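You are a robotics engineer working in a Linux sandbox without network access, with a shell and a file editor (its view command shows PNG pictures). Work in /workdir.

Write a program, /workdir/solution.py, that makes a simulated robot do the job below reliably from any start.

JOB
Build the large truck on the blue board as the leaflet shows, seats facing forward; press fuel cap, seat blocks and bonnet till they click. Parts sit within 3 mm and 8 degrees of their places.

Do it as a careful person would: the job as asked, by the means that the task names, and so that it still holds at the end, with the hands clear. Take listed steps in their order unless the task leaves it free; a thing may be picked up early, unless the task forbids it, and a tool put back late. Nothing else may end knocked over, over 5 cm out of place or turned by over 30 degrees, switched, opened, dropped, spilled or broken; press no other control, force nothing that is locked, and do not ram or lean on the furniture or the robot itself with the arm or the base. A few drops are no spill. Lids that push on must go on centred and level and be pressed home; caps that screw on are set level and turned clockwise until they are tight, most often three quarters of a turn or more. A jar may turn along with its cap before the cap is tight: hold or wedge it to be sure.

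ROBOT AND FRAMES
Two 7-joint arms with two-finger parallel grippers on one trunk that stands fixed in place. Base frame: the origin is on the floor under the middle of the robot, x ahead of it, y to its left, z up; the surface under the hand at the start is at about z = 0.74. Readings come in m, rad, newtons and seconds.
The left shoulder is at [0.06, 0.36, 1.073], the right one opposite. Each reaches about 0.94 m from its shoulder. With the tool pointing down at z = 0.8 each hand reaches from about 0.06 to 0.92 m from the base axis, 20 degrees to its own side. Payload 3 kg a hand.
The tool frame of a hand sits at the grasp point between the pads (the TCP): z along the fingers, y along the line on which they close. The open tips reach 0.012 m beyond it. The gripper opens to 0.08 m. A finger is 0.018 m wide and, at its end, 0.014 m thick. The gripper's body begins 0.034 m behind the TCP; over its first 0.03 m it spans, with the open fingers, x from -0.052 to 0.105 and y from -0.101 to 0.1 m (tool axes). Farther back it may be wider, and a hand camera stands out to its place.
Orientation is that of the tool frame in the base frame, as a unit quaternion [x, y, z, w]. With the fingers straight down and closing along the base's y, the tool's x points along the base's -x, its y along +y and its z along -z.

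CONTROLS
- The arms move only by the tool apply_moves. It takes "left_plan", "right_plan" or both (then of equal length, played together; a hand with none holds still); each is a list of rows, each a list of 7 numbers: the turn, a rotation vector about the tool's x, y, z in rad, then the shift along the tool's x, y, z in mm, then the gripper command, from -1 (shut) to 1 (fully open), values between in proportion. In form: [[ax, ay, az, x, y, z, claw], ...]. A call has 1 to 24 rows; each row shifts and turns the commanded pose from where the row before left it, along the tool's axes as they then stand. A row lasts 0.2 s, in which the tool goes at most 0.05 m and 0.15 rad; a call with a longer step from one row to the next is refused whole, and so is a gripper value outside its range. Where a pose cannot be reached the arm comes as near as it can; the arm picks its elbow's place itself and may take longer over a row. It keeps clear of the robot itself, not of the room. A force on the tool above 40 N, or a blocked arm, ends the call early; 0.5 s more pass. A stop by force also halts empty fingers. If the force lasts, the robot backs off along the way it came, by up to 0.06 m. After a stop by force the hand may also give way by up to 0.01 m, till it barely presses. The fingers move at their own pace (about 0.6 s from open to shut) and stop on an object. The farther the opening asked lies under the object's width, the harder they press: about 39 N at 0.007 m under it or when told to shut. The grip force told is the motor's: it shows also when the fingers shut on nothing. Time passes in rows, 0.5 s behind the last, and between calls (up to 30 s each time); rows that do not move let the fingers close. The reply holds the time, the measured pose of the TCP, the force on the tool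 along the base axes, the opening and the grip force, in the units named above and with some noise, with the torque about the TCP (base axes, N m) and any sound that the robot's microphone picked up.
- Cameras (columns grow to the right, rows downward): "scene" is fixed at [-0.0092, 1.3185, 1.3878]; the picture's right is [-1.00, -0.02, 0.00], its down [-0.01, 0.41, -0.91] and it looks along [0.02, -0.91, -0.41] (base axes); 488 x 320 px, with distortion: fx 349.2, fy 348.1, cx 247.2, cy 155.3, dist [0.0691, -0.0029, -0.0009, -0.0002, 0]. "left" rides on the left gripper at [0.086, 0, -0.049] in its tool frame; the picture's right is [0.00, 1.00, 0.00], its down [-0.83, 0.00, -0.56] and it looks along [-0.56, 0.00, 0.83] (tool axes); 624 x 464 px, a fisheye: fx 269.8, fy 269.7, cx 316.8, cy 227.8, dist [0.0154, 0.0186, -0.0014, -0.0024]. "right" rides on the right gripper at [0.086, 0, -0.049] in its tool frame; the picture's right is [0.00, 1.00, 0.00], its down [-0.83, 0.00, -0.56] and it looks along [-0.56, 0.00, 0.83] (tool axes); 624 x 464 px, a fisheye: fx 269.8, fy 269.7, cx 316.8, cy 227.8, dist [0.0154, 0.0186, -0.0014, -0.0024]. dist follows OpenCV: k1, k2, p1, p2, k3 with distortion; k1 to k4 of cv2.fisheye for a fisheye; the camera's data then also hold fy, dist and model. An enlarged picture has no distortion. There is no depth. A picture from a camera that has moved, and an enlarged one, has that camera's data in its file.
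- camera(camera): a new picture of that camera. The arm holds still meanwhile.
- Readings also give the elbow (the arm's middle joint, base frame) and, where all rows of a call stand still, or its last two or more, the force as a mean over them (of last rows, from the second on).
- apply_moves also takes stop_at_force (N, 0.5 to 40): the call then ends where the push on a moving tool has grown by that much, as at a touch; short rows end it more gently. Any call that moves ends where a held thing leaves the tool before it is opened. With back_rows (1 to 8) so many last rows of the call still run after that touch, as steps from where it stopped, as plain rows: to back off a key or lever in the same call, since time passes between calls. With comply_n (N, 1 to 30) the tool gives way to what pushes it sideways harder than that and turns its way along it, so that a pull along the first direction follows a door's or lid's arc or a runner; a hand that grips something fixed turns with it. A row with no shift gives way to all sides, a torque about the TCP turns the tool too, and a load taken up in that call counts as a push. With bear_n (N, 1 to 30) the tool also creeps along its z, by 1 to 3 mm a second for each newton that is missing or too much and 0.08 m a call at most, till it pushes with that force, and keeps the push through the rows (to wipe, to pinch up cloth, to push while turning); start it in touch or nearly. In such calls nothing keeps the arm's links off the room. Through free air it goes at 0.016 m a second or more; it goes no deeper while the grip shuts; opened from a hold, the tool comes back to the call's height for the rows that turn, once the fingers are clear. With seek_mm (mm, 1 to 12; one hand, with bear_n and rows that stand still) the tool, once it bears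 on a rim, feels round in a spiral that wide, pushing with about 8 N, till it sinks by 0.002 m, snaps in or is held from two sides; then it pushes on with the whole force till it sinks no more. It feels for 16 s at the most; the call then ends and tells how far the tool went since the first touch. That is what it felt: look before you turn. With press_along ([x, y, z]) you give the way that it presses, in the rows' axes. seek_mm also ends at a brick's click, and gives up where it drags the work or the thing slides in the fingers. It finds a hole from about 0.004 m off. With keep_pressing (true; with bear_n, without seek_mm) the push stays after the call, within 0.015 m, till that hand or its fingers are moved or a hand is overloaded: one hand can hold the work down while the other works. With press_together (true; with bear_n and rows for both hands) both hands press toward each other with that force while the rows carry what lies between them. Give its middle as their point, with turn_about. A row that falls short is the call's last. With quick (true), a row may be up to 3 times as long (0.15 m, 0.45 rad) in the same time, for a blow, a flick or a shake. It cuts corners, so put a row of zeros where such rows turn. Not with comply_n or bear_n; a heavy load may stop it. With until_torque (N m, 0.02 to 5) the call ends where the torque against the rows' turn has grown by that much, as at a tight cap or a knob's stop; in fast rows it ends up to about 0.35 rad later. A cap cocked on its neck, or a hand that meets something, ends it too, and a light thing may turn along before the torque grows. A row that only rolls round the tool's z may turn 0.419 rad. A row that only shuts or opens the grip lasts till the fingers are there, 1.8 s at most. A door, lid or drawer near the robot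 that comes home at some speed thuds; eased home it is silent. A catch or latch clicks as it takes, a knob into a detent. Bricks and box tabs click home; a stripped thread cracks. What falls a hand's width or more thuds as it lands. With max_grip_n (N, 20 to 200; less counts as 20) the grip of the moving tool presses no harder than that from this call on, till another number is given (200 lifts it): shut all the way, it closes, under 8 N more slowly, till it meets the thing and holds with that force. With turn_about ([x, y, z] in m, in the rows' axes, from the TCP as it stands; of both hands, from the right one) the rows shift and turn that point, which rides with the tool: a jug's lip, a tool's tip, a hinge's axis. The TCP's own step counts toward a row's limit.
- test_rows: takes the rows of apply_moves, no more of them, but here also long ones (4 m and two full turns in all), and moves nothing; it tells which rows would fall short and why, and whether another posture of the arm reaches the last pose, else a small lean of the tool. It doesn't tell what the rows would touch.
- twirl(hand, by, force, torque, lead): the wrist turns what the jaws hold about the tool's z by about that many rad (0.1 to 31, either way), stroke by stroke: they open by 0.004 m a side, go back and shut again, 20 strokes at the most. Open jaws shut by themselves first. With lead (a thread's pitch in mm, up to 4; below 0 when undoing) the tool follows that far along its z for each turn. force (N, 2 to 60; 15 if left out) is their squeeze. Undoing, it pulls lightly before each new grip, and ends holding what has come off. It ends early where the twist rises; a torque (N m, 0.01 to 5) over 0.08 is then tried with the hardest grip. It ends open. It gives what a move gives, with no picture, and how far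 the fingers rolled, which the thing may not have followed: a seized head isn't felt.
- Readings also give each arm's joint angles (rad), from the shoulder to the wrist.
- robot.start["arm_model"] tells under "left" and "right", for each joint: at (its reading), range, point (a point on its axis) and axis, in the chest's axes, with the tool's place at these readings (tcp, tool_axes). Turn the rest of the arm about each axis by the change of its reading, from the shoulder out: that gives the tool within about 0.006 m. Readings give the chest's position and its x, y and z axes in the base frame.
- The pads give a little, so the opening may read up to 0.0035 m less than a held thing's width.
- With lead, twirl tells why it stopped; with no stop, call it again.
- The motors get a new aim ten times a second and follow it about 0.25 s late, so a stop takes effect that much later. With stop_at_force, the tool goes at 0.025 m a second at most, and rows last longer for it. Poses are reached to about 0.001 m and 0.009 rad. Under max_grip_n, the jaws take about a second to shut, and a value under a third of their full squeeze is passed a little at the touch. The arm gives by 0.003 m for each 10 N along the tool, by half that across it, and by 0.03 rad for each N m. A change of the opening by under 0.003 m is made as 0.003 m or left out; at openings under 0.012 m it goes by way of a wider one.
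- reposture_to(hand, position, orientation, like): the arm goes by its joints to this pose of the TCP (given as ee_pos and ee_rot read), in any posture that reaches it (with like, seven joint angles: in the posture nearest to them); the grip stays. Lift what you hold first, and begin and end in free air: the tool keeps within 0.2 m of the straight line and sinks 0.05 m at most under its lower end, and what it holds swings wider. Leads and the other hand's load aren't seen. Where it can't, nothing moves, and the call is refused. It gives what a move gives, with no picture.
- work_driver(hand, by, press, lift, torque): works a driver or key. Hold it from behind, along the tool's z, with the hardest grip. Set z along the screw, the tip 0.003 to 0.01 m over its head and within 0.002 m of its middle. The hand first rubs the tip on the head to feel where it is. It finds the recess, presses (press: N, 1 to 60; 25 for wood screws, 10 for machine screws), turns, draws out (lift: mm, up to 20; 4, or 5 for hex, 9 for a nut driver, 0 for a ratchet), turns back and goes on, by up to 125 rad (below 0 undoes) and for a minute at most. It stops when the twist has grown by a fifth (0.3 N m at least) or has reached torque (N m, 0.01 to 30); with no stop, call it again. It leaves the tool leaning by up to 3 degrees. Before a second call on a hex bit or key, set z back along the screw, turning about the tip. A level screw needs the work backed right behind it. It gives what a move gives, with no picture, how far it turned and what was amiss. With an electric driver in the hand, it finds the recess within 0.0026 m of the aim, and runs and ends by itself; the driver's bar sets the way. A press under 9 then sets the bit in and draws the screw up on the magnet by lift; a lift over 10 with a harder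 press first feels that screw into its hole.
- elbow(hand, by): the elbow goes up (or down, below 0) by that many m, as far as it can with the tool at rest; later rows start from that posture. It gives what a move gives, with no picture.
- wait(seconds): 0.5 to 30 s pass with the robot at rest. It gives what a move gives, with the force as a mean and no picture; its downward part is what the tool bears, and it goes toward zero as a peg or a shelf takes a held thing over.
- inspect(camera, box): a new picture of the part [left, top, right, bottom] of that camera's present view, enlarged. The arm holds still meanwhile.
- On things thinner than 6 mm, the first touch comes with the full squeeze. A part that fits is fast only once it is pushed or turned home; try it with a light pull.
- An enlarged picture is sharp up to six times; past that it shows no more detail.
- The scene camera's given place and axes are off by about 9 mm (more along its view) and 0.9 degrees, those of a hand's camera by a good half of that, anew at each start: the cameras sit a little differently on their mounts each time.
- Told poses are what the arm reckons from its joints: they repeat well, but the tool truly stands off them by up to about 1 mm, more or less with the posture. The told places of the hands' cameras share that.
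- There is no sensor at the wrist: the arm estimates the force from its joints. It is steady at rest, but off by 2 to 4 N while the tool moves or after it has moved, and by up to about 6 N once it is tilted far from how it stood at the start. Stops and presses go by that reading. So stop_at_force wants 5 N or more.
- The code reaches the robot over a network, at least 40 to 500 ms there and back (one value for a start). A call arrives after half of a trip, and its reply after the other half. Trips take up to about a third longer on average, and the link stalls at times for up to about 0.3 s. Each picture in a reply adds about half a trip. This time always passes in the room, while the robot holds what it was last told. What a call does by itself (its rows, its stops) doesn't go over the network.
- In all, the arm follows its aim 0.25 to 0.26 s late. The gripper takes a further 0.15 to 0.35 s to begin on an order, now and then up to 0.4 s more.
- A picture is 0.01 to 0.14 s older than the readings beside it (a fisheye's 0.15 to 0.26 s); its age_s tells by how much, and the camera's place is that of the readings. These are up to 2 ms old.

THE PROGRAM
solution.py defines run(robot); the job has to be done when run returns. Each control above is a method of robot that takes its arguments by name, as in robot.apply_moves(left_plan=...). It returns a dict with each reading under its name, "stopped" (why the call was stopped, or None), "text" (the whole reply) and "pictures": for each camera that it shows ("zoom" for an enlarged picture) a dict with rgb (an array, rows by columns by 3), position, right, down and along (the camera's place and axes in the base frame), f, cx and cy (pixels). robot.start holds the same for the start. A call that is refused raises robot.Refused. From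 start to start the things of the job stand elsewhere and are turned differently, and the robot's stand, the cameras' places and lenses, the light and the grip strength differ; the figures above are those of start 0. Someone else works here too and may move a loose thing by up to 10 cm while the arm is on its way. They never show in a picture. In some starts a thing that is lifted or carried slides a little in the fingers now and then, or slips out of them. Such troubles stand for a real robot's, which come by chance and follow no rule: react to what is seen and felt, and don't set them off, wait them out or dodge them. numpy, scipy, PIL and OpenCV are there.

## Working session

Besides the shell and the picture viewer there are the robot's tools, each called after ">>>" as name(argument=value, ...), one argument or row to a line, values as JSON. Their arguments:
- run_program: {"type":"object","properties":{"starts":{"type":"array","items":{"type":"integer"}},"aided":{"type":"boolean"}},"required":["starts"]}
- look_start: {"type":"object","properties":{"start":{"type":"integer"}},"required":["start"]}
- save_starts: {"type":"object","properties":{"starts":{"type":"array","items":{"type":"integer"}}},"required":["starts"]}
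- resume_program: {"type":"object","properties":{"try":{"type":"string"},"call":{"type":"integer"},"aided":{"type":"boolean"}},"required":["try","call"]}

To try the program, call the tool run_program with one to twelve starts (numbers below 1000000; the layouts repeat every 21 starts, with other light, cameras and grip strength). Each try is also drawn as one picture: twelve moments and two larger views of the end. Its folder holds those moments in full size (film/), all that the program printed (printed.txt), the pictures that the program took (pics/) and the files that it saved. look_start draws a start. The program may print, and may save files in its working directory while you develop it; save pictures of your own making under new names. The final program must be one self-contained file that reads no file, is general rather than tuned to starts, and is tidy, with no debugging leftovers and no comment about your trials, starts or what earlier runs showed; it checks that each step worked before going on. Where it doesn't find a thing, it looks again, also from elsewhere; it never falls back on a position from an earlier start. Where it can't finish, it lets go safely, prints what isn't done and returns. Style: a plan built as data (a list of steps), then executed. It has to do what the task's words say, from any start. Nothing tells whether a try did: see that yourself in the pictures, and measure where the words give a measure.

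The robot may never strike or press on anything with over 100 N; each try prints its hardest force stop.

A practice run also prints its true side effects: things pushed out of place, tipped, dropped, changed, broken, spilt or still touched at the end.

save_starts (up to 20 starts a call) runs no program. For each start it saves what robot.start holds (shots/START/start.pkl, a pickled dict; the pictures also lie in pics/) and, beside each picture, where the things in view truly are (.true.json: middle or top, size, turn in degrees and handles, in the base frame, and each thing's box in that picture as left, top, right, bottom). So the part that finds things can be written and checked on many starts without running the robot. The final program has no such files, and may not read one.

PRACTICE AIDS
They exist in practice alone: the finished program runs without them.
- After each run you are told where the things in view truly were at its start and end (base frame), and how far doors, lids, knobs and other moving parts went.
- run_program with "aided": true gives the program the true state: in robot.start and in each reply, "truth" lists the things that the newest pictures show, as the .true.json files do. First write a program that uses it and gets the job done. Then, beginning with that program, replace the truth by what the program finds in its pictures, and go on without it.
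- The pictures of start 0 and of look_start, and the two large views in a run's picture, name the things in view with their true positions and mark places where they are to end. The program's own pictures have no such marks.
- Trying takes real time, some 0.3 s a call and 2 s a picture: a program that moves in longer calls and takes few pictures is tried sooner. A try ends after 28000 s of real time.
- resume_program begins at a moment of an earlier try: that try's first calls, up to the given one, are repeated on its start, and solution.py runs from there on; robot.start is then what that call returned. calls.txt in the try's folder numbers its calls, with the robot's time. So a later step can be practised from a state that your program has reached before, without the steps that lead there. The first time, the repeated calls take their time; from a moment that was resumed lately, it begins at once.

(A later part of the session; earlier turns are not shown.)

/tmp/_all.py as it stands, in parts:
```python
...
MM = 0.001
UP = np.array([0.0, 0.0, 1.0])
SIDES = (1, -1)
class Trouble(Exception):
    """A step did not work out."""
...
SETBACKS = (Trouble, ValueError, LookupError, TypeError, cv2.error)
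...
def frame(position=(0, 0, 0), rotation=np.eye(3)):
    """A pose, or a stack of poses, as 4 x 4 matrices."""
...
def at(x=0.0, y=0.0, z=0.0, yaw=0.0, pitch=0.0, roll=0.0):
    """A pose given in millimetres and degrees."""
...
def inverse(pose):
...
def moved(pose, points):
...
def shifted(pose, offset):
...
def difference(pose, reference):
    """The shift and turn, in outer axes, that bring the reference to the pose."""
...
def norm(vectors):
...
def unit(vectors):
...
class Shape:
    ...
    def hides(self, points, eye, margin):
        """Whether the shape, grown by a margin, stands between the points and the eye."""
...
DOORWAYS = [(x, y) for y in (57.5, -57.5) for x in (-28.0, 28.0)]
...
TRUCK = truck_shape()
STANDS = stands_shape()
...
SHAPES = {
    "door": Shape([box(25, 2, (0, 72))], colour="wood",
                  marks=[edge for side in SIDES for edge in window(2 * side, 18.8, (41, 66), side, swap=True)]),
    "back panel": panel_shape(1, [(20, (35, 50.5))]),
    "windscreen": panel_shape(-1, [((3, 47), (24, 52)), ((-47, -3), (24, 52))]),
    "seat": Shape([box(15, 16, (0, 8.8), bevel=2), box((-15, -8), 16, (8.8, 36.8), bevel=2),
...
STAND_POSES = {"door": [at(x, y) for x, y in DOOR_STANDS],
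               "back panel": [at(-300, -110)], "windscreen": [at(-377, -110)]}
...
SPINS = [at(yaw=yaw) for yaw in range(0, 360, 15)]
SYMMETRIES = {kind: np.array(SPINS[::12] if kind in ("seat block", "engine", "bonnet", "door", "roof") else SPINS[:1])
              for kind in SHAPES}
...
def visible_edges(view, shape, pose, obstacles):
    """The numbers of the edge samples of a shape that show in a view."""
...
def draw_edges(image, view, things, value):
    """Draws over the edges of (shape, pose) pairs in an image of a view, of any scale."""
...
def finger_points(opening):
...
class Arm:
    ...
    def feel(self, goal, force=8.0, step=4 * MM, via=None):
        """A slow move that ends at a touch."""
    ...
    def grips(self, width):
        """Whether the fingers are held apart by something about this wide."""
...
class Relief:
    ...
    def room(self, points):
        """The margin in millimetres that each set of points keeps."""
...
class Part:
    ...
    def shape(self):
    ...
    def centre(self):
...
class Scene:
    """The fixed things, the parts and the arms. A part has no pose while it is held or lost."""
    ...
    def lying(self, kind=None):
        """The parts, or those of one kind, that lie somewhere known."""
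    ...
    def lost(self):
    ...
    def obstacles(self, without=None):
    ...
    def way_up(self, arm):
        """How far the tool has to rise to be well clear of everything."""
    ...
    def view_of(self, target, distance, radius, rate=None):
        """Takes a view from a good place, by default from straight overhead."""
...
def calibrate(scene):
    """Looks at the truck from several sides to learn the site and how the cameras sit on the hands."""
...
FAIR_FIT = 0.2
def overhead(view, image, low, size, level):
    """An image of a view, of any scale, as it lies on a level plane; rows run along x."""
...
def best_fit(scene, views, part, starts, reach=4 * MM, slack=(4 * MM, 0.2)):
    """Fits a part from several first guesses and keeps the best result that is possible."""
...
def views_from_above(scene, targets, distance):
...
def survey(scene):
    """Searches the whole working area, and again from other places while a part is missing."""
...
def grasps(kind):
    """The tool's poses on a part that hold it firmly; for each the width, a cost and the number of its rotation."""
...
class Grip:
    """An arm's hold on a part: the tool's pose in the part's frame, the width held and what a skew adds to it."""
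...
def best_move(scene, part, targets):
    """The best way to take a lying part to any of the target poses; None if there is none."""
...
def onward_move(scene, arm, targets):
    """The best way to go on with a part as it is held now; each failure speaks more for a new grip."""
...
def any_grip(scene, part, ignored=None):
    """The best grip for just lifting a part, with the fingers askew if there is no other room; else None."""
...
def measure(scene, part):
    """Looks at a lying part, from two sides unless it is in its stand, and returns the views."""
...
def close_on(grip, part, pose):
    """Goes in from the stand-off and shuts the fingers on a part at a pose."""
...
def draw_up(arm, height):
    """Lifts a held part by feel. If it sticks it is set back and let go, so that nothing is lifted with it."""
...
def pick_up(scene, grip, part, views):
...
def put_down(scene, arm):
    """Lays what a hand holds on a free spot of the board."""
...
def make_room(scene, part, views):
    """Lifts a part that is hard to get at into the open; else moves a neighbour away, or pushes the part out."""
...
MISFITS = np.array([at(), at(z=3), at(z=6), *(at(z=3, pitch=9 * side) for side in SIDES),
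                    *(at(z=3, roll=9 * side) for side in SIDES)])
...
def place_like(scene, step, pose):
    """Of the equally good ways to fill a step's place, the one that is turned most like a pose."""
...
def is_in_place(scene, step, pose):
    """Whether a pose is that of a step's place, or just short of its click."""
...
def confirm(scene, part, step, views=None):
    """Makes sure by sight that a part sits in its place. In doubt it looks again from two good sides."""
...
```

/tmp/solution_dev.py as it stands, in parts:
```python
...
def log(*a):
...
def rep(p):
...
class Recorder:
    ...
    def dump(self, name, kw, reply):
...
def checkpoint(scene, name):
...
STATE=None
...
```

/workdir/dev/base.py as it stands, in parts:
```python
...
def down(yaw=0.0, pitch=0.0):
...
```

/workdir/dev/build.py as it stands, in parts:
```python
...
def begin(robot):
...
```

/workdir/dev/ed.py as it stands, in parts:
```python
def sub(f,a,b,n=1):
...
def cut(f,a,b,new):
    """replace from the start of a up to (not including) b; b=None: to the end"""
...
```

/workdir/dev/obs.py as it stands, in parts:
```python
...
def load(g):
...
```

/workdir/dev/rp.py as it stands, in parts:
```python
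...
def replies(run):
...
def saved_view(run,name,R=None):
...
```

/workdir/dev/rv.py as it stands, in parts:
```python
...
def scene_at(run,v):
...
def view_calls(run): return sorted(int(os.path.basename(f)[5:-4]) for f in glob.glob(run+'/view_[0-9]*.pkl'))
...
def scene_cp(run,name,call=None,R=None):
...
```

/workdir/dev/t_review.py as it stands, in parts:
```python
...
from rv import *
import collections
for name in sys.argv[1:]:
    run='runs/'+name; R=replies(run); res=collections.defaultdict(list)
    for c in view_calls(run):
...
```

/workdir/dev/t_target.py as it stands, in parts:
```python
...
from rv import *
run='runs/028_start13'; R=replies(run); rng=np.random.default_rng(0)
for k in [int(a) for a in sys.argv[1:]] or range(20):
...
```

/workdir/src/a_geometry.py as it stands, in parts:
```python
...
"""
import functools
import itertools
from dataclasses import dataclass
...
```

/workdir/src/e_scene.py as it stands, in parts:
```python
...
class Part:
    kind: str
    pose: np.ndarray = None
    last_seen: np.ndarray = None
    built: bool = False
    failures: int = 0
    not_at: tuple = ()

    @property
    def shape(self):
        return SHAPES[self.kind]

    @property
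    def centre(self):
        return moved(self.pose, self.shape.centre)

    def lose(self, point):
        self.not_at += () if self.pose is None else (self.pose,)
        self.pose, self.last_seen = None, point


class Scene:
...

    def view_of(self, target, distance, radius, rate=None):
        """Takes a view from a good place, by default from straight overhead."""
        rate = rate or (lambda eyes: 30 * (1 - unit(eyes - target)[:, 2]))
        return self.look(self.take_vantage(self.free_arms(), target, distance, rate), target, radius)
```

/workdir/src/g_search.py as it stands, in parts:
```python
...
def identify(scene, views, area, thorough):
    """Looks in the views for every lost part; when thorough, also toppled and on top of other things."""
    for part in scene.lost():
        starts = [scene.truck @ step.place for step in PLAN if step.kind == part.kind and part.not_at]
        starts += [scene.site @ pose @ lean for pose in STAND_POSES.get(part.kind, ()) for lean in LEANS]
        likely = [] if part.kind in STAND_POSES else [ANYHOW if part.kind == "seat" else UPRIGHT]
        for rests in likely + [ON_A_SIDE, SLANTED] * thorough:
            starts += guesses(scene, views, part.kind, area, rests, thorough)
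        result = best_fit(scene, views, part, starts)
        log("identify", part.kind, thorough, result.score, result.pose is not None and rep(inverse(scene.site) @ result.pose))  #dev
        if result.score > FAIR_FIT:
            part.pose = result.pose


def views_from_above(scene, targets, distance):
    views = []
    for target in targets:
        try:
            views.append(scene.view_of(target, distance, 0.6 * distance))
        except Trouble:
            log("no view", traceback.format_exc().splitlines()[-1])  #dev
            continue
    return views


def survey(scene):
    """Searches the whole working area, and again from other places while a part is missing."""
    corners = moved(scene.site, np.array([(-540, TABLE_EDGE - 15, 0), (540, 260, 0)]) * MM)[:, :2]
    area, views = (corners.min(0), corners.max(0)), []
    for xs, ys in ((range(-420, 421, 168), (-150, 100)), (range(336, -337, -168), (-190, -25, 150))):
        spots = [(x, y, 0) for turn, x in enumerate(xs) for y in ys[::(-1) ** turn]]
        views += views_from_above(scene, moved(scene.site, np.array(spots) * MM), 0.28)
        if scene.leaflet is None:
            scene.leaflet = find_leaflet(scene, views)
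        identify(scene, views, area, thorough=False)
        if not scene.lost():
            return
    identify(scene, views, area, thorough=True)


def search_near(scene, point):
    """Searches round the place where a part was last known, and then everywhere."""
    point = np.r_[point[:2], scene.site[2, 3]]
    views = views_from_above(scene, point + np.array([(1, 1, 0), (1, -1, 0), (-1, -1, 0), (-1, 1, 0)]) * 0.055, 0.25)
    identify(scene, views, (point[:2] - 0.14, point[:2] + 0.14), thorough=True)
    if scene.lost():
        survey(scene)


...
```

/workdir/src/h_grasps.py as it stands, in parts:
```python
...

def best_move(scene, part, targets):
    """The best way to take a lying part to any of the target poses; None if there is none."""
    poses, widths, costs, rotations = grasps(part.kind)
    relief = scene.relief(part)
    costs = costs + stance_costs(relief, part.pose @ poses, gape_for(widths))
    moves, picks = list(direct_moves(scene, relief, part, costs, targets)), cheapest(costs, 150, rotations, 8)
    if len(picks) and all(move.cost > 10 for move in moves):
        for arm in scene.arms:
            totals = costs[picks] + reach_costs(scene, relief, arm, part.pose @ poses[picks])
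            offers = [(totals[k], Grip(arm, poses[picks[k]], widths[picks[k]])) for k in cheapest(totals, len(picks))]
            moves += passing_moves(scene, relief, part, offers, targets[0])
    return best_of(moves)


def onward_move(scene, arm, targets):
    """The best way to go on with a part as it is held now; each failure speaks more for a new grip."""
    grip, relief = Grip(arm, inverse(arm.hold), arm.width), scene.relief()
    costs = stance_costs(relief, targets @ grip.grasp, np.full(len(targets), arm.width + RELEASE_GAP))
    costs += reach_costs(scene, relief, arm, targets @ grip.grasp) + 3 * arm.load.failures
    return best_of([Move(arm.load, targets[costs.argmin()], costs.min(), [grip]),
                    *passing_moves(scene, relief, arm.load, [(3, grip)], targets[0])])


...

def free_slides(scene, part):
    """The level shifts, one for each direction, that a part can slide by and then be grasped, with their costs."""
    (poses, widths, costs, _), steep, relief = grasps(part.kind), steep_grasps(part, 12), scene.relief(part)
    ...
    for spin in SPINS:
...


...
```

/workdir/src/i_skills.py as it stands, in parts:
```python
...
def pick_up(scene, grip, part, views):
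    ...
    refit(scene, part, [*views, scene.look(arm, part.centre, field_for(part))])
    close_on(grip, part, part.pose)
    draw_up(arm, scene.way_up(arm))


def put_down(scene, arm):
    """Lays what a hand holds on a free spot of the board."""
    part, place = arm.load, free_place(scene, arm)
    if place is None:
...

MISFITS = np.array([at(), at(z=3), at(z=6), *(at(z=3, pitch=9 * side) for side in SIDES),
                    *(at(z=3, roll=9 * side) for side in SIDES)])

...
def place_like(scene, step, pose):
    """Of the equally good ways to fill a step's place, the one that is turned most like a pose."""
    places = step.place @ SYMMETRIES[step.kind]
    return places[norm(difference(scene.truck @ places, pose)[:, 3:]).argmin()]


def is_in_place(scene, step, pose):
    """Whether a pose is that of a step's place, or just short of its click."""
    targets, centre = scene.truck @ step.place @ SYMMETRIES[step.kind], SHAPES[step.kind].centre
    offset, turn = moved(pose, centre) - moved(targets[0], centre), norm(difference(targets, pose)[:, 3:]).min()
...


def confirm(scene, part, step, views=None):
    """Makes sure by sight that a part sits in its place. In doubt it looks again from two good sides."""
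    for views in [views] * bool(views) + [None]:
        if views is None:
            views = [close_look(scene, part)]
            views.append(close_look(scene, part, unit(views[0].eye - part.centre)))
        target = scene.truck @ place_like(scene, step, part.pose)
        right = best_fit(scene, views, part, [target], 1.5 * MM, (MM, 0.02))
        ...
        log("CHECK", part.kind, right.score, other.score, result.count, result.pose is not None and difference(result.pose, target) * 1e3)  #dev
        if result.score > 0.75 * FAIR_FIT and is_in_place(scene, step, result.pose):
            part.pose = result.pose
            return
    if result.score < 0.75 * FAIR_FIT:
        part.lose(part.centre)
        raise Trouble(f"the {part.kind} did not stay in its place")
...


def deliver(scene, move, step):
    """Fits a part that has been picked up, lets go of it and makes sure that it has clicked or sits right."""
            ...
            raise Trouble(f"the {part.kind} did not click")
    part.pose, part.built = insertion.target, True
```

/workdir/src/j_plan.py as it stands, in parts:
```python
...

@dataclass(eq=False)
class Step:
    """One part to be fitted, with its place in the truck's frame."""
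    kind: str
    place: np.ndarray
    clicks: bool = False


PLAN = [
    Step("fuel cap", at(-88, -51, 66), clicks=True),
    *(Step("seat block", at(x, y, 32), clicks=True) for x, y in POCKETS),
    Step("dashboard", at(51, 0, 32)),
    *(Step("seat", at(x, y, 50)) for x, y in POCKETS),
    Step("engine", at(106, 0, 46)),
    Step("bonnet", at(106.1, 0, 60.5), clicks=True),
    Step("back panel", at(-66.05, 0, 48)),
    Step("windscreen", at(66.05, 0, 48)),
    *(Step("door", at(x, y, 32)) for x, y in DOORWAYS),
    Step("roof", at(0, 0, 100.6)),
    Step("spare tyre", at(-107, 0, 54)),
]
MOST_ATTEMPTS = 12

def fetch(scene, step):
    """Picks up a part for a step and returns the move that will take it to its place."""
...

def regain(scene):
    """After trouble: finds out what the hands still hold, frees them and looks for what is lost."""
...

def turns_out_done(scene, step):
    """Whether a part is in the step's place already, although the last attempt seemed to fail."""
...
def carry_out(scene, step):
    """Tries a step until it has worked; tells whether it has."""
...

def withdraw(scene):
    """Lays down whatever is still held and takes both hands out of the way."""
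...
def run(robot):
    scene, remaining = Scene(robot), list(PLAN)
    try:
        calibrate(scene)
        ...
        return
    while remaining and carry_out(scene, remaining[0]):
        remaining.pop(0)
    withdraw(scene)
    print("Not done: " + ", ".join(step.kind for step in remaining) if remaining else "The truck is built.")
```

```bash
cd /workdir; cat dev/ed.py; cat dev/build.py | head -40; cp -r src /tmp/src_028; cat > /tmp/e.py <<'EOF'
from ed import *
sub('h','''def free_slides(scene, part):''','''def way_from_under(scene, arm):
    """The shortest free level shift that leaves nothing over a held part; None if it needs none or has none."""
    body, hand = moved(arm.load_pose, arm.load.shape.hull_points), moved(arm.pose, finger_points(arm.opening))
    things, relief = [(shape, inverse(pose)) for shape, pose in scene.obstacles(arm.load)], scene.relief()

    def is_covered(shift):
        places = [(shape, moved(back, body + shift), moved(back, 100 * UP)) for shape, back in things]
        return any(shape.hides(near[shape.distance(near) > 3 * MM], sky, 2.5 * MM).any() for shape, near, sky in places)

    def inside(shift):
        return np.any([shape.distance(moved(back, body + shift)) < -MM for shape, back in things], 0).mean()

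    ways = [spin[:3, 0] for spin in SPINS if is_covered(0)]
    for distance in np.arange(4, 50, 4) * MM:
        ways = [way for way in ways if inside(distance * way) < inside(0) + 0.01 and relief.room(hand + distance * way)]
        for way in ways:
            if not is_covered(distance * way):
                return distance * way
    return None


def free_slides(scene, part):''')
sub('h','''    ways = [spin[:3, 0] for spin in SPINS if is_covered(0)]
''','''    ways, caught = [spin[:3, 0] for spin in SPINS] if is_covered(0) else [], inside(0) + 0.01
''')
sub('h','inside(distance * way) < inside(0) + 0.01 and','inside(distance * way) < caught and')
sub('h','''def best_move(scene, part, targets):
    """The best way to take a lying part to any of the target poses; None if there is none."""
    poses, widths, costs, rotations = grasps(part.kind)
    relief = scene.relief(part)
''','''def best_move(scene, part, places):
    """The best way to take a lying part to any of some places on the truck; None if there is none."""
    poses, widths, costs, rotations = grasps(part.kind)
    relief, targets = scene.relief(part), scene.truck @ places
''')
sub('h','''def onward_move(scene, arm, targets):
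    """The best way to go on with a part as it is held now; each failure speaks more for a new grip."""
    grip, relief = Grip(arm, inverse(arm.hold), arm.width), scene.relief()
''','''def onward_move(scene, arm, places):
    """The best way to go on with a part as it is held now; each failure speaks more for a new grip."""
    grip, relief, targets = Grip(arm, inverse(arm.hold), arm.width), scene.relief(), scene.truck @ places
''')
sub('i','''    close_on(grip, part, part.pose)
    draw_up(arm, scene.way_up(arm))
''','''    close_on(grip, part, part.pose)
    shift = way_from_under(scene, arm)
    if shift is not None:
        log("from under", shift * 1e3)  #dev
        arm.feel(shifted(arm.pose, shift + 1.5 * MM * UP), step=3 * MM)
    draw_up(arm, scene.way_up(arm))
''')
sub('i','''MISFITS = np.array([at(), at(z=3), at(z=6), *(at(z=3, pitch=9 * side) for side in SIDES),
''','''MISFITS = np.array([at(), at(z=3), at(z=6), *(at(z=3, pitch=tilt * side) for tilt in (9, 20, 32) for side in SIDES),
''')
sub('i','''    places = step.place @ SYMMETRIES[step.kind]
    return places[norm(difference(scene.truck @ places, pose)[:, 3:]).argmin()]
''','''    return step.places[norm(difference(scene.truck @ step.places, pose)[:, 3:]).argmin()]
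''')
sub('i','scene.truck @ step.place @ SYMMETRIES[step.kind], SHAPES[step.kind].centre','scene.truck @ step.places, SHAPES[step.kind].centre')
sub('i','''def deliver(scene, move, step):''','''def count_as_built(scene, part, step):
    part.pose, part.built = scene.truck @ place_like(scene, step, part.pose), True


def deliver(scene, move, step):''')
sub('i','''    part.pose, part.built = insertion.target, True''','''    count_as_built(scene, part, step)''')
cut('j','@dataclass(eq=False)\nclass Step:','PLAN = [','''@dataclass(eq=False)
class Step:
    """One part to be fitted, with its place in the truck's frame."""
    kind: str
    place: np.ndarray
    clicks: bool = False
    then_review: bool = False

    @property
    def places(self):
        """All the poses that fill the place equally well."""
        return self.place @ SYMMETRIES[self.kind]


''')
sub('j','''    *(Step("door", at(x, y, 32)) for x, y in DOORWAYS),''','''    *(Step("door", at(x, y, 32), then_review=(x, y) == DOORWAYS[-1]) for x, y in DOORWAYS),''')
sub('j','''at(-107, 0, 54)),''','''at(-107, 0, 54), then_review=True),''')
cut('j','def fetch(scene, step):','def regain(scene):','''def part_in_place(scene, step):
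    """The part that lies in a step's place, else None."""
    return next((part for part in scene.lying(step.kind) if is_in_place(scene, step, part.pose)), None)


def open_steps(scene):
    parts = [part_in_place(scene, step) for step in PLAN]
    return [step for step, part in zip(PLAN, parts) if part is None or not part.built]


def fetch(scene, step):
    """Picks up a part for a step and returns the move that will take it to its place."""
    for _ in range(4):
        parts, target = [part for part in scene.lying(step.kind) if not part.built], scene.truck @ step.place
        if not parts:
            raise Trouble(f"no {step.kind} is to be seen")
        parts.sort(key=lambda part: (norm(part.centre - target[:3, 3]) > 0.06, part.failures, -part.centre[2]))
        part = scene.current = next((part for part in parts[:-1] if best_move(scene, part, step.places)), parts[-1])
        views = measure(scene, part)
        move = best_move(scene, part, step.places)
        if move is not None and part.failures % 3 < 2:
            log("move", move.cost, [(g.arm.hand, round(g.width * 1e3), rep(g.grasp).round()) for g in move.grips])  #dev
            pick_up(scene, move.grips[0], part, views)
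            return move
        make_room(scene, part, views)
        part.failures += part.failures % 3 == 2
    raise Trouble(f"there is no way to bring the {step.kind} to its place")


def move_in_hand(scene, step):
    """A way to go on with a part that is still in a hand, if that makes sense; else the part is laid down."""
    for arm in scene.arms:
        if arm.load:
            if arm.load.kind == step.kind and arm.load.failures < (5 if step.kind in STAND_POSES else 2):
                move = onward_move(scene, arm, step.places)
                if move is not None:
                    return move
            put_down(scene, arm)
    return None


def review(scene):
    """Looks over the parts that nothing holds fast in the truck; one that has been knocked counts as loose again."""
    steps = [step for step in PLAN if not step.clicks and step not in open_steps(scene)]
    cab, views = moved(scene.truck, 70 * MM * UP), []
    for side in SIDES if steps else ():
        way = scene.truck[:3, :3] @ unit(np.array([-0.4, 0.45, 0]) * side + UP)
        views.append(scene.view_of(cab, 0.26, 0.125, lambda eyes: 30 * (1 - unit(eyes - cab) @ way)))
    for step in steps:
        part = part_in_place(scene, step)
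        shown = sum(len(visible_edges(view, part.shape, part.pose, scene.obstacles(part))) for view in views)
        log("review", part.kind, shown / len(part.shape.points))  #dev
        if shown > 0.3 * len(part.shape.points):
            part.built = False
            confirm(scene, part, step, views)
            count_as_built(scene, part, step)


''')
cut('j','def turns_out_done(scene, step):','def withdraw(scene):','''def carry_out(scene, step, after_trouble):
    """One attempt at a step. Its part may be in place already if the last attempt only seemed to fail."""
    part = part_in_place(scene, step)
    if part is not None and not step.clicks:
        confirm(scene, part, step)
        count_as_built(scene, part, step)
    else:
        move = move_in_hand(scene, step)
        if move is None and after_trouble:
            review(scene)
        deliver(scene, move or fetch(scene, step), step)
    if step.then_review:
        review(scene)


def build(scene):
    """Works on the first step that is open, until none is or that step has been tried too often."""
    attempts, after_trouble = collections.Counter(), False
    while open_steps(scene) and attempts[open_steps(scene)[0]] < MOST_ATTEMPTS:
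        step = open_steps(scene)[0]
        attempts[step] += 1
        if attempts[step] == 1: checkpoint(scene, "s%d" % PLAN.index(step)); log("=== STEP", PLAN.index(step), step.kind)  #dev
        if attempts[step] > 1: log("--- again", PLAN.index(step), step.kind)  #dev
        try:
            if after_trouble:
                regain(scene)
            else:
                for arm in scene.arms:
                    arm.misses.clear()
            if attempts[step] in (2, 5) and any(part.kind == step.kind for part in scene.lost()):
                survey(scene)
            carry_out(scene, step, after_trouble)
            after_trouble = False
        except SETBACKS as trouble:
            print(f"{step.kind}: {trouble}")
            log("Trouble", trouble, traceback.format_exc() if "refused" in str(trouble) or not isinstance(trouble, Trouble) else "")  #dev
            after_trouble = True
            if scene.current is not None:
                scene.current.failures += 1


''')
sub('j','''    scene, remaining = Scene(robot), list(PLAN)
''','''    scene = Scene(robot)
''')
sub('j','''    while remaining and carry_out(scene, remaining[0]):
        remaining.pop(0)
    withdraw(scene)
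''','''    build(scene)
    withdraw(scene)
    remaining = open_steps(scene)
''')
sub('a','import functools\n','import collections\nimport functools\n')
EOF
PYTHONPATH=dev python3 /tmp/e.py; cat > dev/main_exp.py <<'EOF'
import warnings; warnings.filterwarnings("ignore", "Gimbal")
def run(robot):
    scene = begin(robot)
    try:
        if not STATE:
            calibrate(scene); checkpoint(scene, "cal")
            survey(scene)
        build(scene)
        log("=== STEP 20 end")
        withdraw(scene)
    except Exception as e:
        print(repr(e)); log(traceback.format_exc())
    print("%d built, t %.0f real %.0f cpu %.0f" % (sum(p.built for p in scene.parts), Recorder.t, time.time() - _T0, time.process_time()))
EOF
grep -n "best_move\|onward_move\|carry_out" dev/*.py | cut -c1-170; sed -n '/^def build/,$p' src/j_plan.py | tail -32
```

```text
def sub(f,a,b,n=1):
    f=f if '/' in f else '/workdir/src/'+[g for g in __import__('os').listdir('/workdir/src') if g.startswith(f+'_')][0]
    s=open(f).read(); assert s.count(a)>=1,(f,a); open(f,'w').write(s.replace(a,b) if n==0 else s.replace(a,b,n))
def cut(f,a,b,new):
    """replace from the start of a up to (not including) b; b=None: to the end"""
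    f=f if '/' in f else '/workdir/src/'+[g for g in __import__('os').listdir('/workdir/src') if g.startswith(f+'_')][0]
    s=open(f).read(); i=s.index(a); j=len(s) if b is None else s.index(b,i+1); open(f,'w').write(s[:i]+new+s[j:])
"""build.py final | build.py dev/main_x.py [checkpoint.pkl]"""
import sys, glob, base64, zlib, pickle
src=''.join(open(f).read() for f in sorted(glob.glob('/workdir/src/*.py')))
if sys.argv[1]=='final':
    src=''.join(l for l in src.splitlines(True) if not l.rstrip().endswith('#dev'))
else:
    src+=open('/workdir/dev/rec.py').read()
    if len(sys.argv)>2:
        st=pickle.load(open(sys.argv[2],'rb')); st['start']=pickle.load(open(sys.argv[2].rsplit('/',1)[0]+'/start_small.pkl','rb')); print('resume at call',st['calls'])
        src+='\nSTATE=pickle.loads(zlib.decompress(base64.b64decode(%r)))\n'%base64.b64encode(zlib.compress(pickle.dumps(st)))
    else: src+='\nSTATE=None\n'
    src+='''
def begin(robot):
    if STATE:
        Recorder.calls = STATE["calls"]; open("first.txt", "w").write(str(Recorder.calls))
        start = dict(STATE["start"]); start.update({k: v for k, v in STATE["readings"].items()}); start.update({k: v for k, v in robot.start.items() if k not in ("pictures", "arm_model")})
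        start["pictures"] = {k: dict(p, rgb=np.zeros(p["rgb"], np.uint8)) for k, p in start["pictures"].items()}
        rec = Recorder(robot); rec.start = start
        pickle.dump(STATE["start"], open("start_small.pkl", "wb"))
        scene = Scene(rec); restore(scene, STATE)
        return scene
    pickle.dump(dict(robot.start, pictures={k: dict(p, rgb=p["rgb"].shape) for k, p in robot.start["pictures"].items()}), open("start_small.pkl", "wb"))
    return Scene(Recorder(robot))
'''+open(sys.argv[1]).read()
compile(src,'solution.py','exec'); open('/workdir/solution.py','w').write(src); print(len(src.splitlines()),'lines')
dev/main_drop.py:29:            if not carry_out(scene, step): print("FAILED step", k); break
dev/main_push.py:6:_best = best_move
dev/main_push.py:7:def best_move(scene, part, targets):
dev/main_push.py:21:            if not carry_out(scene, step): print("FAILED step", k); break
dev/t_mc.py:7:    tg=sc.truck@step.place@SYMMETRIES[step.kind]; m=best_move(sc,part,tg)
dev/t_plan.py:9:        ms=[m for m in (best_move(sc,p,tg) for p in ps) if m]
            after_trouble = False
        except SETBACKS as trouble:
            print(f"{step.kind}: {trouble}")
            log("Trouble", trouble, traceback.format_exc() if "refused" in str(trouble) or not isinstance(trouble, Trouble) else "")  #dev
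            after_trouble = True
            if scene.current is not None:
                scene.current.failures += 1


def withdraw(scene):
    """Lays down whatever is still held and takes both hands out of the way."""
    for action in (put_down, Scene.rise_clear, Scene.park):
        for arm in scene.arms:
            try:
                if arm.load or action is not put_down:
                    action(scene, arm)
            except SETBACKS as trouble:
                print(f"withdrawing: {trouble}")


def run(robot):
    scene = Scene(robot)
    try:
        calibrate(scene)
        survey(scene)
    except SETBACKS as trouble:
        print(f"Nothing is built: {trouble}")
        return
    build(scene)
    withdraw(scene)
    remaining = open_steps(scene)
    print("Not done: " + ", ".join(step.kind for step in remaining) if remaining else "The truck is built.")
```

```bash
cd /workdir; export OMP_NUM_THREADS=1 OPENBLAS_NUM_THREADS=1; cat > /tmp/e.py <<'EOF'
from ed import *
sub('j','''        views.append(scene.view_of(cab, 0.26, 0.125, lambda eyes: 30 * (1 - unit(eyes - cab) @ way)))
''','''        views += views_from(scene, way, [cab], 0.26, 0.125)
''')
cut('g','def views_from_above(','def survey(','''def views_from(scene, way, targets, distance, radius):
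    """Views from one direction of as many targets as the cameras can get at."""
    views = []
    for target in targets:
        try:
            views.append(scene.view_of(target, distance, radius, lambda eyes: 30 * (1 - unit(eyes - target) @ way)))
        except Trouble:
            log("no view", traceback.format_exc().splitlines()[-1])  #dev
            continue
    return views


''')
sub('g','views_from_above(scene, moved(scene.site, np.array(spots) * MM), 0.28)','views_from(scene, UP, moved(scene.site, np.array(spots) * MM), 0.28, 0.168)')
sub('g','''    views = views_from_above(scene, point + np.array([(1, 1, 0), (1, -1, 0), (-1, -1, 0), (-1, 1, 0)]) * 0.055, 0.25)
''','''    corners = point + np.array([(1, 1, 0), (1, -1, 0), (-1, -1, 0), (-1, 1, 0)]) * 0.055
    views = views_from(scene, UP, corners, 0.25, 0.15)
''')
sub('e','''    def view_of(self, target, distance, radius, rate=None):
        """Takes a view from a good place, by default from straight overhead."""
        rate = rate or (lambda eyes: 30 * (1 - unit(eyes - target)[:, 2]))
''','''    def view_of(self, target, distance, radius, rate):
        """Takes a view from a good place with a free hand."""
''')
sub('/workdir/dev/t_mc.py','tg=sc.truck@step.place@SYMMETRIES[step.kind]; m=best_move(sc,part,tg)','m=best_move(sc,part,step.places)')
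EOF
PYTHONPATH=dev python3 /tmp/e.py; grep -n "views_from_above\|view_of(" src/*.py dev/*.py | cut -c1-120; python3 dev/build.py dev/main_exp.py; cat > /tmp/k.py <<'EOF'
import sys; sys.path.insert(0,'/workdir/dev')
from rv import *
import time
for name in ('028_start12','028_start10','028_start11','028_start13'):
    run='runs/'+name; R=replies(run); seen=set()
    for cp in ('s0','s6','s12'):
        if not os.path.exists(f'{run}/cp_{cp}.pkl'): continue
        sc=scene_cp(run,cp); arm=sc.arms[0]
        for i,p in enumerate(sc.parts):
            if p.built or p.pose is None: continue
            g=any_grip(sc,p)
            if g is None: continue
            pose=p.pose; arm.error=pose@g.grasp@inverse(arm.told); arm.hold=inverse(g.grasp); arm.load=p; p.pose=None; arm.readings['left_opening']=g.width
            t=time.time(); w=way_from_under(sc,arm); t=time.time()-t
            if w is not None or t>0.3: print(name,cp,p.kind,rep(inverse(sc.site)@pose).round(),w is not None and (w*1e3).round(),round(t,2))
            p.pose=pose; arm.load=None
EOF
timeout 550 python3 /tmp/k.py; sed -n '/^def checkpoint/,/^def restore/p;/^def save_view/,/^$/p' dev/rec.py
```

```text
src/e_scene.py:316:    def view_of(self, target, distance, radius, rate):
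src/g_search.py:222:            views.append(scene.view_of(target, distance, radius, lambda eyes: 30 * (1 - unit(eyes - 
src/g_search.py:268:    return scene.view_of(part.centre, 0.13 + part.shape.radius, field_for(part), rate)
2610 lines
028_start12 s0 seat [-257.  -80.   15.  -36.  -89.  -36.] [-3. -2.  0.] 0.2
028_start12 s0 seat [-172.  -93.   15.  -88.  -90.  -25.] [2. 8. 0.] 0.32
028_start12 s6 seat [-257.  -80.   15.  -36.  -89.  -36.] [-3. -2.  0.] 0.21
028_start12 s6 seat [-172.  -93.   15.  -88.  -90.  -25.] [2. 8. 0.] 0.27
028_start10 s0 seat [-178.   33.   15.  -36.  -90.  -73.] [4. 1. 0.] 0.13
028_start10 s6 seat [-178.   33.   15.  -36.  -90.  -73.] [4. 0. 0.] 0.13
028_start11 s0 seat [ 54. -97.  15. -74. -90. -16.] [-14.   8.   0.] 0.7
028_start11 s6 seat [ 54. -97.  15. -74. -90. -16.] [-12.   0.   0.] 0.57
def checkpoint(scene, name):
    pickle.dump(state_of(scene), open("cp_%s.pkl" % name, "wb")); log("checkpoint", name)
def save_view(view, name=None, scene=None):
def save_view(view, name=None, scene=None):
    n = _names()
    n = _names()
    pickle.dump(dict(call=Recorder.calls, pose=view.pose, white=view.white, blockers=[(n[id(s)], p) for s, p in view.blockers], state=scene and state_of(scene)), open("view_%s.pkl" % (name or Recorder.calls), "wb"))
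    pickle.dump(dict(call=Recorder.calls, pose=view.pose, white=view.white, blockers=[(n[id(s)], p) for s, p in view.blockers], state=scene and state_of(scene)), open("view_%s.pkl" % (name or Recorder.calls), "wb"))
```

```bash
cd /workdir; export OMP_NUM_THREADS=1; python3 - <<'EOF'
import pickle,sys
sys.path.insert(0,'/workdir/dev')
d=pickle.load(open('/workdir/runs/028_start12/view_384.pkl','rb'))['state']
print(d.keys(), d['calls']); pickle.dump(d,open('/workdir/runs/028_start12/cp_v384.pkl','wb'))
EOF
python3 dev/build.py dev/main_exp.py runs/028_start12/cp_v384.pkl
```

```text
dict_keys(['site', 'truck', 'leaflet', 'readings', 'parts', 'calls', 'arms']) 384
resume at call 384
2610 lines
```

>>> resume_program(
  try="028_start12",
  call=384,
)

```text
start 12: the program ran to its end; ended at 1963 s after 419 calls; force stops 0; side effects: none; picture: runs/031_start12/film.png
truly, at the start (base frame, m): black dashboard middle [0.34, 0.365, 0.767], turned -78.0 degrees; green truck seat middle [0.452, 0.178, 0.76], turned -159.0 degrees; green truck seat middle [0.474, 0.14, 0.76], turned -62.0 degrees; green truck seat middle [0.439, 0.08, 0.76], turned -20.0 degrees; green truck seat middle [0.289, -0.234, 0.755], turned -179.0 degrees; grey engine block middle [0.537, -0.507, 0.754], turned -176.0 degrees; truck windscreen middle [0.405, 0.296, 0.774], turned -90.0 degrees; cab back panel middle [0.405, 0.209, 0.774], turned -90.0 degrees; cab door panel middle [0.6, 0.27, 0.781], turned -90.0 degrees; cab door panel middle [0.6, 0.16, 0.781], turned -90.0 degrees; cab door panel middle [0.535, 0.27, 0.781], turned -90.0 degrees; cab door panel middle [0.535, 0.16, 0.781], turned -90.0 degrees; cab roof middle [0.397, -0.466, 0.756], turned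 -118.0 degrees; large spare tyre middle [0.598, -0.365, 0.755], turned 160.0 degrees; red fuel cap middle [0.301, 0.008, 0.747], turned -135.0 degrees; slotted seat block middle [0.415, -0.181, 0.754], turned 93.0 degrees
truly, at the end (base frame, m): black dashboard middle [0.513, -0.118, 0.799], turned -88.0 degrees; green truck seat middle [0.486, -0.051, 0.813], turned -90.0 degrees; green truck seat middle [0.542, -0.05, 0.813], turned -90.0 degrees; green truck seat middle [0.495, -0.402, 0.76], turned 144.0 degrees; green truck seat middle [0.289, -0.234, 0.755], turned -179.0 degrees; grey engine block middle [0.537, -0.507, 0.754], turned -176.0 degrees; truck windscreen middle [0.405, 0.296, 0.774], turned -90.0 degrees; cab back panel middle [0.405, 0.207, 0.773], turned -90.0 degrees; cab door panel middle [0.6, 0.27, 0.781], turned -90.0 degrees; cab door panel middle [0.6, 0.16, 0.781], turned -90.0 degrees; cab door panel middle [0.535, 0.27, 0.781], turned -90.0 degrees; cab door panel middle [0.535, 0.16, 0.781], turned -90.0 degrees; cab roof middle [0.397, -0.466, 0.756], turned -118.0 degrees; large spare tyre middle [0.598, -0.365, 0.755], turned 160.0 degrees; red fuel cap middle [0.463, -0.001, 0.818], turned -79.0 degrees; slotted seat block middle [0.543, -0.098, 0.786], turned -90.0 degrees
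seat: the seat did not go in
seat: the seat did not go in
seat: the dashboard sits badly
dashboard: the dashboard slipped out of the fingers
dashboard: no dashboard is to be seen
dashboard: no dashboard is to be seen
dashboard: no dashboard is to be seen
dashboard: no dashboard is to be seen
dashboard: no dashboard is to be seen
dashboard: no dashboard is to be seen
dashboard: no dashboard is to be seen
dashboard: no dashboard is to be seen
dashboard: no dashboard is to be seen
dashboard: no dashboard is to be seen
dashboard: no dashboard is to be seen
7 built, t 1963 real 1914 cpu 314
```

```bash
cd /workdir; grep -a "review\|CHECK\|again\|Trouble the\|identify\|refit\|joint\|move\|closed\|OTHER\|aside\|put down\|from under" runs/031_start12/log.txt | sed -E 's/ +/ /g' | cut -c1-170 | head -40
```

```text
[463 1137s] Trouble the seat did not go in 
[463 1137s] --- again 8 seat
[542 1306s] Trouble the seat did not go in 
[542 1306s] --- again 8 seat
[543 1309s] put down seat [ 280. -40.01 9.11 -150.35 -0.03 0.03]
[561 1358s] review dashboard 0.85
[561 1358s] CHECK dashboard 0.04 0.27 898 [ -0. -3.11 1.9 -553.06 -16.34 9.85]
[566 1373s] CHECK dashboard 0.06 0.44 746 [ -0.1 -4.22 2.88 -584.46 -7.57 11.17]
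[566 1373s] Trouble the dashboard sits badly 
[570 1384s] review seat 0.86
[570 1384s] CHECK seat 0.34 0.34 806 [ 0.07 0.04 0.18 1.11 -3.7 3.79]
[570 1384s] review seat 0.94
[570 1384s] CHECK seat 0.27 0.27 879 [ 0.04 -0.17 0.13 0.72 0.27 0.91]
[573 1393s] refit dashboard 0.41 [ 1.03 0.57 0.53 8.89 -4.28 4.11]
[575 1399s] refit dashboard 0.52 [-0.71 -0.43 -1.21 -4.98 -2. -3.36]
[575 1399s] joint 0.46 [-0.95 -0.42 -0.47 -1.54 5.14 -2.61] [ 57.59 -0.42 34.95 1.15 -33.07 0.02]
[575 1399s] aside dashboard right 16.02 19.62 [ -1. -2. 50. 116. 14. -158.]
[580 1412s] refit dashboard 0.37 [ 0.72 -0.02 0.82 -14.47 -1.67 0.27]
[580 1412s] joint 0.42 [ 0.01 -0.18 0.26 -6.7 0.21 -0.83] [ 57.77 -0.41 35.21 1.11 -33.45 -0. ]
[582 1419s] closed 15.4 16.02 [-1.66 0. -5.16 0. 9.42 0. ] 12.0
[583 1420s] Trouble the dashboard slipped out of the fingers 
[583 1420s] --- again 5 dashboard
[592 1436s] identify dashboard True 0.16 [ 38.24 -0.48 35.52 -174.76 1.12 -2.88]
[617 1496s] identify dashboard False 0.07 [-222.86 -236.22 -0.34 -90.04 -13.29 2.24]
[647 1549s] identify dashboard False 0.05 [45.4 3.79 3.72 5.79 -0.92 2.37]
[647 1549s] identify dashboard True 0.16 [43.75 0.77 36.41 4.98 -5.21 1.62]
[671 1618s] identify dashboard False 0.09 [ 94.89 206.54 -9.13 102.78 10.01 9.11]
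[702 1677s] identify dashboard False 0.0 False
[702 1677s] identify dashboard True 0.19 [ 43.13 0.01 34.82 -175.21 7.49 -3.95]
[706 1715s] review seat 0.86
[706 1715s] CHECK seat 0.26 0.25 781 [ 0. -0.17 0.41 -7.76 -2.67 3.63]
[706 1715s] review seat 0.89
[706 1715s] CHECK seat 0.33 0.32 823 [ 0.16 -0.22 0.07 -6.17 -4.6 1.22]
[706 1715s] --- again 5 dashboard
[710 1726s] review seat 0.84
[710 1726s] CHECK seat 0.26 0.26 792 [ 0. -0.19 0.5 -6.42 -5.1 2.8 ]
[710 1726s] review seat 0.88
[710 1726s] CHECK seat 0.32 0.32 823 [ 0.25 -0.21 0. -4.96 -5.79 -0.38]
[710 1726s] --- again 5 dashboard
[714 1738s] review seat 0.84
```

```bash
cd /workdir; export OMP_NUM_THREADS=1 OPENBLAS_NUM_THREADS=1; python3 dev/build.py dev/main_exp.py; cat > dev/t_absent.py <<'EOF'
import sys; sys.path.insert(0,'/workdir/dev')
from rv import *
import collections
for name in sys.argv[1:]:
    run='runs/'+name; R=replies(run); res=collections.defaultdict(list)
    for c in view_calls(run)[::3]:
        v=saved_view(run,c,R); sc=scene_at(run,v); todo=open_steps(sc)
        draw_edges(v.fixed_edges, v, [(TRUCK, sc.truck), (STANDS, sc.site)], 1)
        for st in todo[1:5]:
            if any(a.load and a.load.kind==st.kind for a in sc.arms) and st.kind not in ('door','seat','seat block'): continue
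            p=Part(st.kind); T=sc.truck@st.place
            if len(visible_edges(v,p.shape,T,sc.obstacles()))<0.25*len(p.shape.points): continue
            a=best_fit(sc,[v],p,[T],1.5*MM,(MM,0.02)); b=best_fit(sc,[v],p,T@MISFITS[::2])
            res[st.kind].append((round(a.score,2),round(b.score,2),c))
    print(name)
    for k,l in res.items(): print('  ',k,len(l),sorted(l)[-2:],sorted(l,key=lambda x:x[1])[-2:])
EOF
(timeout 550 python3 dev/t_absent.py 028_start10 > /tmp/o1 2>&1 & timeout 550 python3 dev/t_absent.py 028_start13 > /tmp/o2 2>&1; wait); cat /tmp/o1 /tmp/o2
```

```text
2610 lines
028_start10
   seat block 12 [(np.float64(0.04), np.float64(0.11), 42), (np.float64(0.15), np.float64(0.21), 78)] [(np.float64(0.03), np.float64(0.13), 137), (np.float64(0.15), np.float64(0.21), 78)]
   seat 17 [(np.float64(0.02), np.float64(0.05), 230), (np.float64(0.03), np.float64(0.06), 253)] [(np.float64(0.02), np.float64(0.05), 230), (np.float64(0.03), np.float64(0.06), 253)]
   engine 2 [(np.float64(0.0), np.float64(0.01), 401), (np.float64(0.0), np.float64(0.01), 405)] [(np.float64(0.0), np.float64(0.01), 401), (np.float64(0.0), np.float64(0.01), 405)]
   bonnet 4 [(np.float64(0.11), np.float64(0.14), 405), (np.float64(0.17), np.float64(0.16), 401)] [(np.float64(0.17), np.float64(0.16), 401), (np.float64(0.1), np.float64(0.16), 448)]
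   windscreen 4 [(np.float64(0.04), np.float64(0.07), 401), (np.float64(0.06), np.float64(0.09), 473)] [(np.float64(0.06), np.float64(0.09), 473), (np.float64(0.03), np.float64(0.12), 405)]
   door 14 [(np.float64(0.14), np.float64(0.21), 564), (np.float64(0.17), np.float64(0.18), 595)] [(np.float64(0.14), np.float64(0.21), 564), (np.float64(0.02), np.float64(0.24), 536)]
   roof 8 [(np.float64(0.13), np.float64(0.16), 658), (np.float64(0.18), np.float64(0.18), 650)] [(np.float64(0.18), np.float64(0.18), 650), (np.float64(0.08), np.float64(0.2), 679)]
028_start13
   seat block 11 [(np.float64(0.09), np.float64(0.06), 126), (np.float64(0.14), np.float64(0.14), 76)] [(np.float64(0.02), np.float64(0.09), 76), (np.float64(0.14), np.float64(0.14), 76)]
   seat 19 [(np.float64(0.02), np.float64(0.02), 223), (np.float64(0.04), np.float64(0.05), 279)] [(np.float64(0.01), np.float64(0.03), 223), (np.float64(0.04), np.float64(0.05), 279)]
   dashboard 1 [(np.float64(0.01), np.float64(0.02), 187)] [(np.float64(0.01), np.float64(0.02), 187)]
   engine 4 [(np.float64(0.0), np.float64(0.01), 379), (np.float64(0.01), np.float64(0.01), 313)] [(np.float64(0.0), np.float64(0.01), 372), (np.float64(0.0), np.float64(0.01), 379)]
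   back panel 1 [(np.float64(0.04), np.float64(0.1), 335)] [(np.float64(0.04), np.float64(0.1), 335)]
   windscreen 5 [(np.float64(0.04), np.float64(0.09), 503), (np.float64(0.05), np.float64(0.05), 372)] [(np.float64(0.04), np.float64(0.09), 503), (np.float64(0.03), np.float64(0.1), 379)]
   bonnet 3 [(np.float64(0.09), np.float64(0.13), 477), (np.float64(0.12), np.float64(0.08), 484)] [(np.float64(0.09), np.float64(0.13), 477), (np.float64(0.07), np.float64(0.14), 379)]
   door 13 [(np.float64(0.16), np.float64(0.14), 559), (np.float64(0.16), np.float64(0.25), 559)] [(np.float64(0.16), np.float64(0.25), 559), (np.float64(0.15), np.float64(0.32), 559)]
   roof 9 [(np.float64(0.16), np.float64(0.19), 647), (np.float64(0.18), np.float64(0.21), 651)] [(np.float64(0.14), np.float64(0.2), 626), (np.float64(0.18), np.float64(0.21), 651)]
```

```bash
cd /workdir; export OMP_NUM_THREADS=1; grep -ah "CHECK" runs/02[2-8]*/log.txt | sed -E 's/^\[[0-9]+ [0-9]+s\] CHECK //; s/ ([0-9.]+) ([0-9.]+) [0-9]+ .*/|\1|\2/' | awk -F'|' '{m=($2>$3)?$2:$3; a[$1]=a[$1]" "m} END{for(k in a){n=split(a[k],v," "); asort(v); print k, n, v[1], v[2], v[3], v[4], v[int(n/2)]}}' 2>/dev/null || python3 - <<'EOF'
import glob,re,collections
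d=collections.defaultdict(list)
for f in glob.glob('/workdir/runs/02[2-8]*/log.txt'):
    for l in open(f,errors='ignore'):
        m=re.search(r'CHECK ([a-z ]+) ([0-9.]+) ([0-9.]+) ',l)
        if m: d[m[1]].append(float(m[2]))
for k,v in d.items(): v.sort(); print(k,len(v),v[:5],v[len(v)//2])
EOF
```

```text
seat 62 0.21 0.27 0.3 0.32 0.41
spare tyre 10 0.28 0.35 0.36 0.36 0.37
seat block 8 0.28 0.36 0.36 0.51 0.51
roof 10 0.3 0.37 0.37 0.4 0.41
windscreen 10 0.5 0.51 0.54 0.54 0.55
back panel 12 0.49 0.51 0.51 0.52 0.54
dashboard 19 0.3 0.32 0.32 0.32 0.44
door 42 0.42 0.42 0.44 0.47 0.57
engine 12 0.48 0.49 0.5 0.52 0.54
```

```bash
cd /workdir; export OMP_NUM_THREADS=1; cat > /tmp/e.py <<'EOF'
from ed import *
sub('i','''    """Makes sure by sight that a part sits in its place. In doubt it looks again from two good sides."""
''','''    """Makes sure by sight that a part sits in its place. In doubt it looks again from two good sides.

    A wooden part has to fit better than the others, since the truck's own colour and edges mimic it.
    """
    least = FAIR_FIT * (1.2 if part.shape.colour == "wood" else 0.75)
''')
sub('i','if result.score > 0.75 * FAIR_FIT and is_in_place','if result.score > least and is_in_place')
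sub('i','    if result.score < 0.75 * FAIR_FIT:\n        part.lose','    if result.score < least:\n        part.lose')
sub('i','''    close_on(grip, part, part.pose)
    shift''','''    part.taken_from = part.pose
    close_on(grip, part, part.pose)
    shift''')
sub('e','''    last_seen: np.ndarray = None
''','''    taken_from: np.ndarray = None
    last_seen: np.ndarray = None
''')
sub('g','''        starts = [scene.truck @ step.place for step in PLAN if step.kind == part.kind and part.not_at]
''','''        starts = [] if part.taken_from is None else [part.taken_from]
        starts += [scene.truck @ step.place for step in PLAN if step.kind == part.kind and (starts or part.not_at)]
''')
EOF
PYTHONPATH=dev python3 /tmp/e.py; cat dev/main_drop.py | head -20; python3 dev/build.py dev/main_exp.py
```

```text
import warnings; warnings.filterwarnings("ignore", "Gimbal")
LAST = 99
DROP = {"armed": False}
_follow = Arm.follow
def _dropping_follow(self, poses, **options):
    if DROP["armed"] and self.load and not options and len(poses) >= 6 and not self.other.load:
        DROP["armed"] = False
        k = max(1, int(DROP["share"] * len(poses)))
        _follow(self, poses[:k])
        aim = self.aim_opening
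        log("DROP", self.load.kind, rep(inverse(DROP["scene"].site) @ self.load_pose))
        self.aim_opening = min(FULL_OPENING, self.opening + 0.012); _follow(self, [self.pose] * 2)
        self.aim_opening = aim; _follow(self, [self.pose] * 2)
        return "the held thing left the tool"
    return _follow(self, poses, **options)
Arm.follow = _dropping_follow
def run(robot):
    scene = begin(robot)
    if not STATE:
        calibrate(scene); checkpoint(scene, "cal")
2617 lines
```

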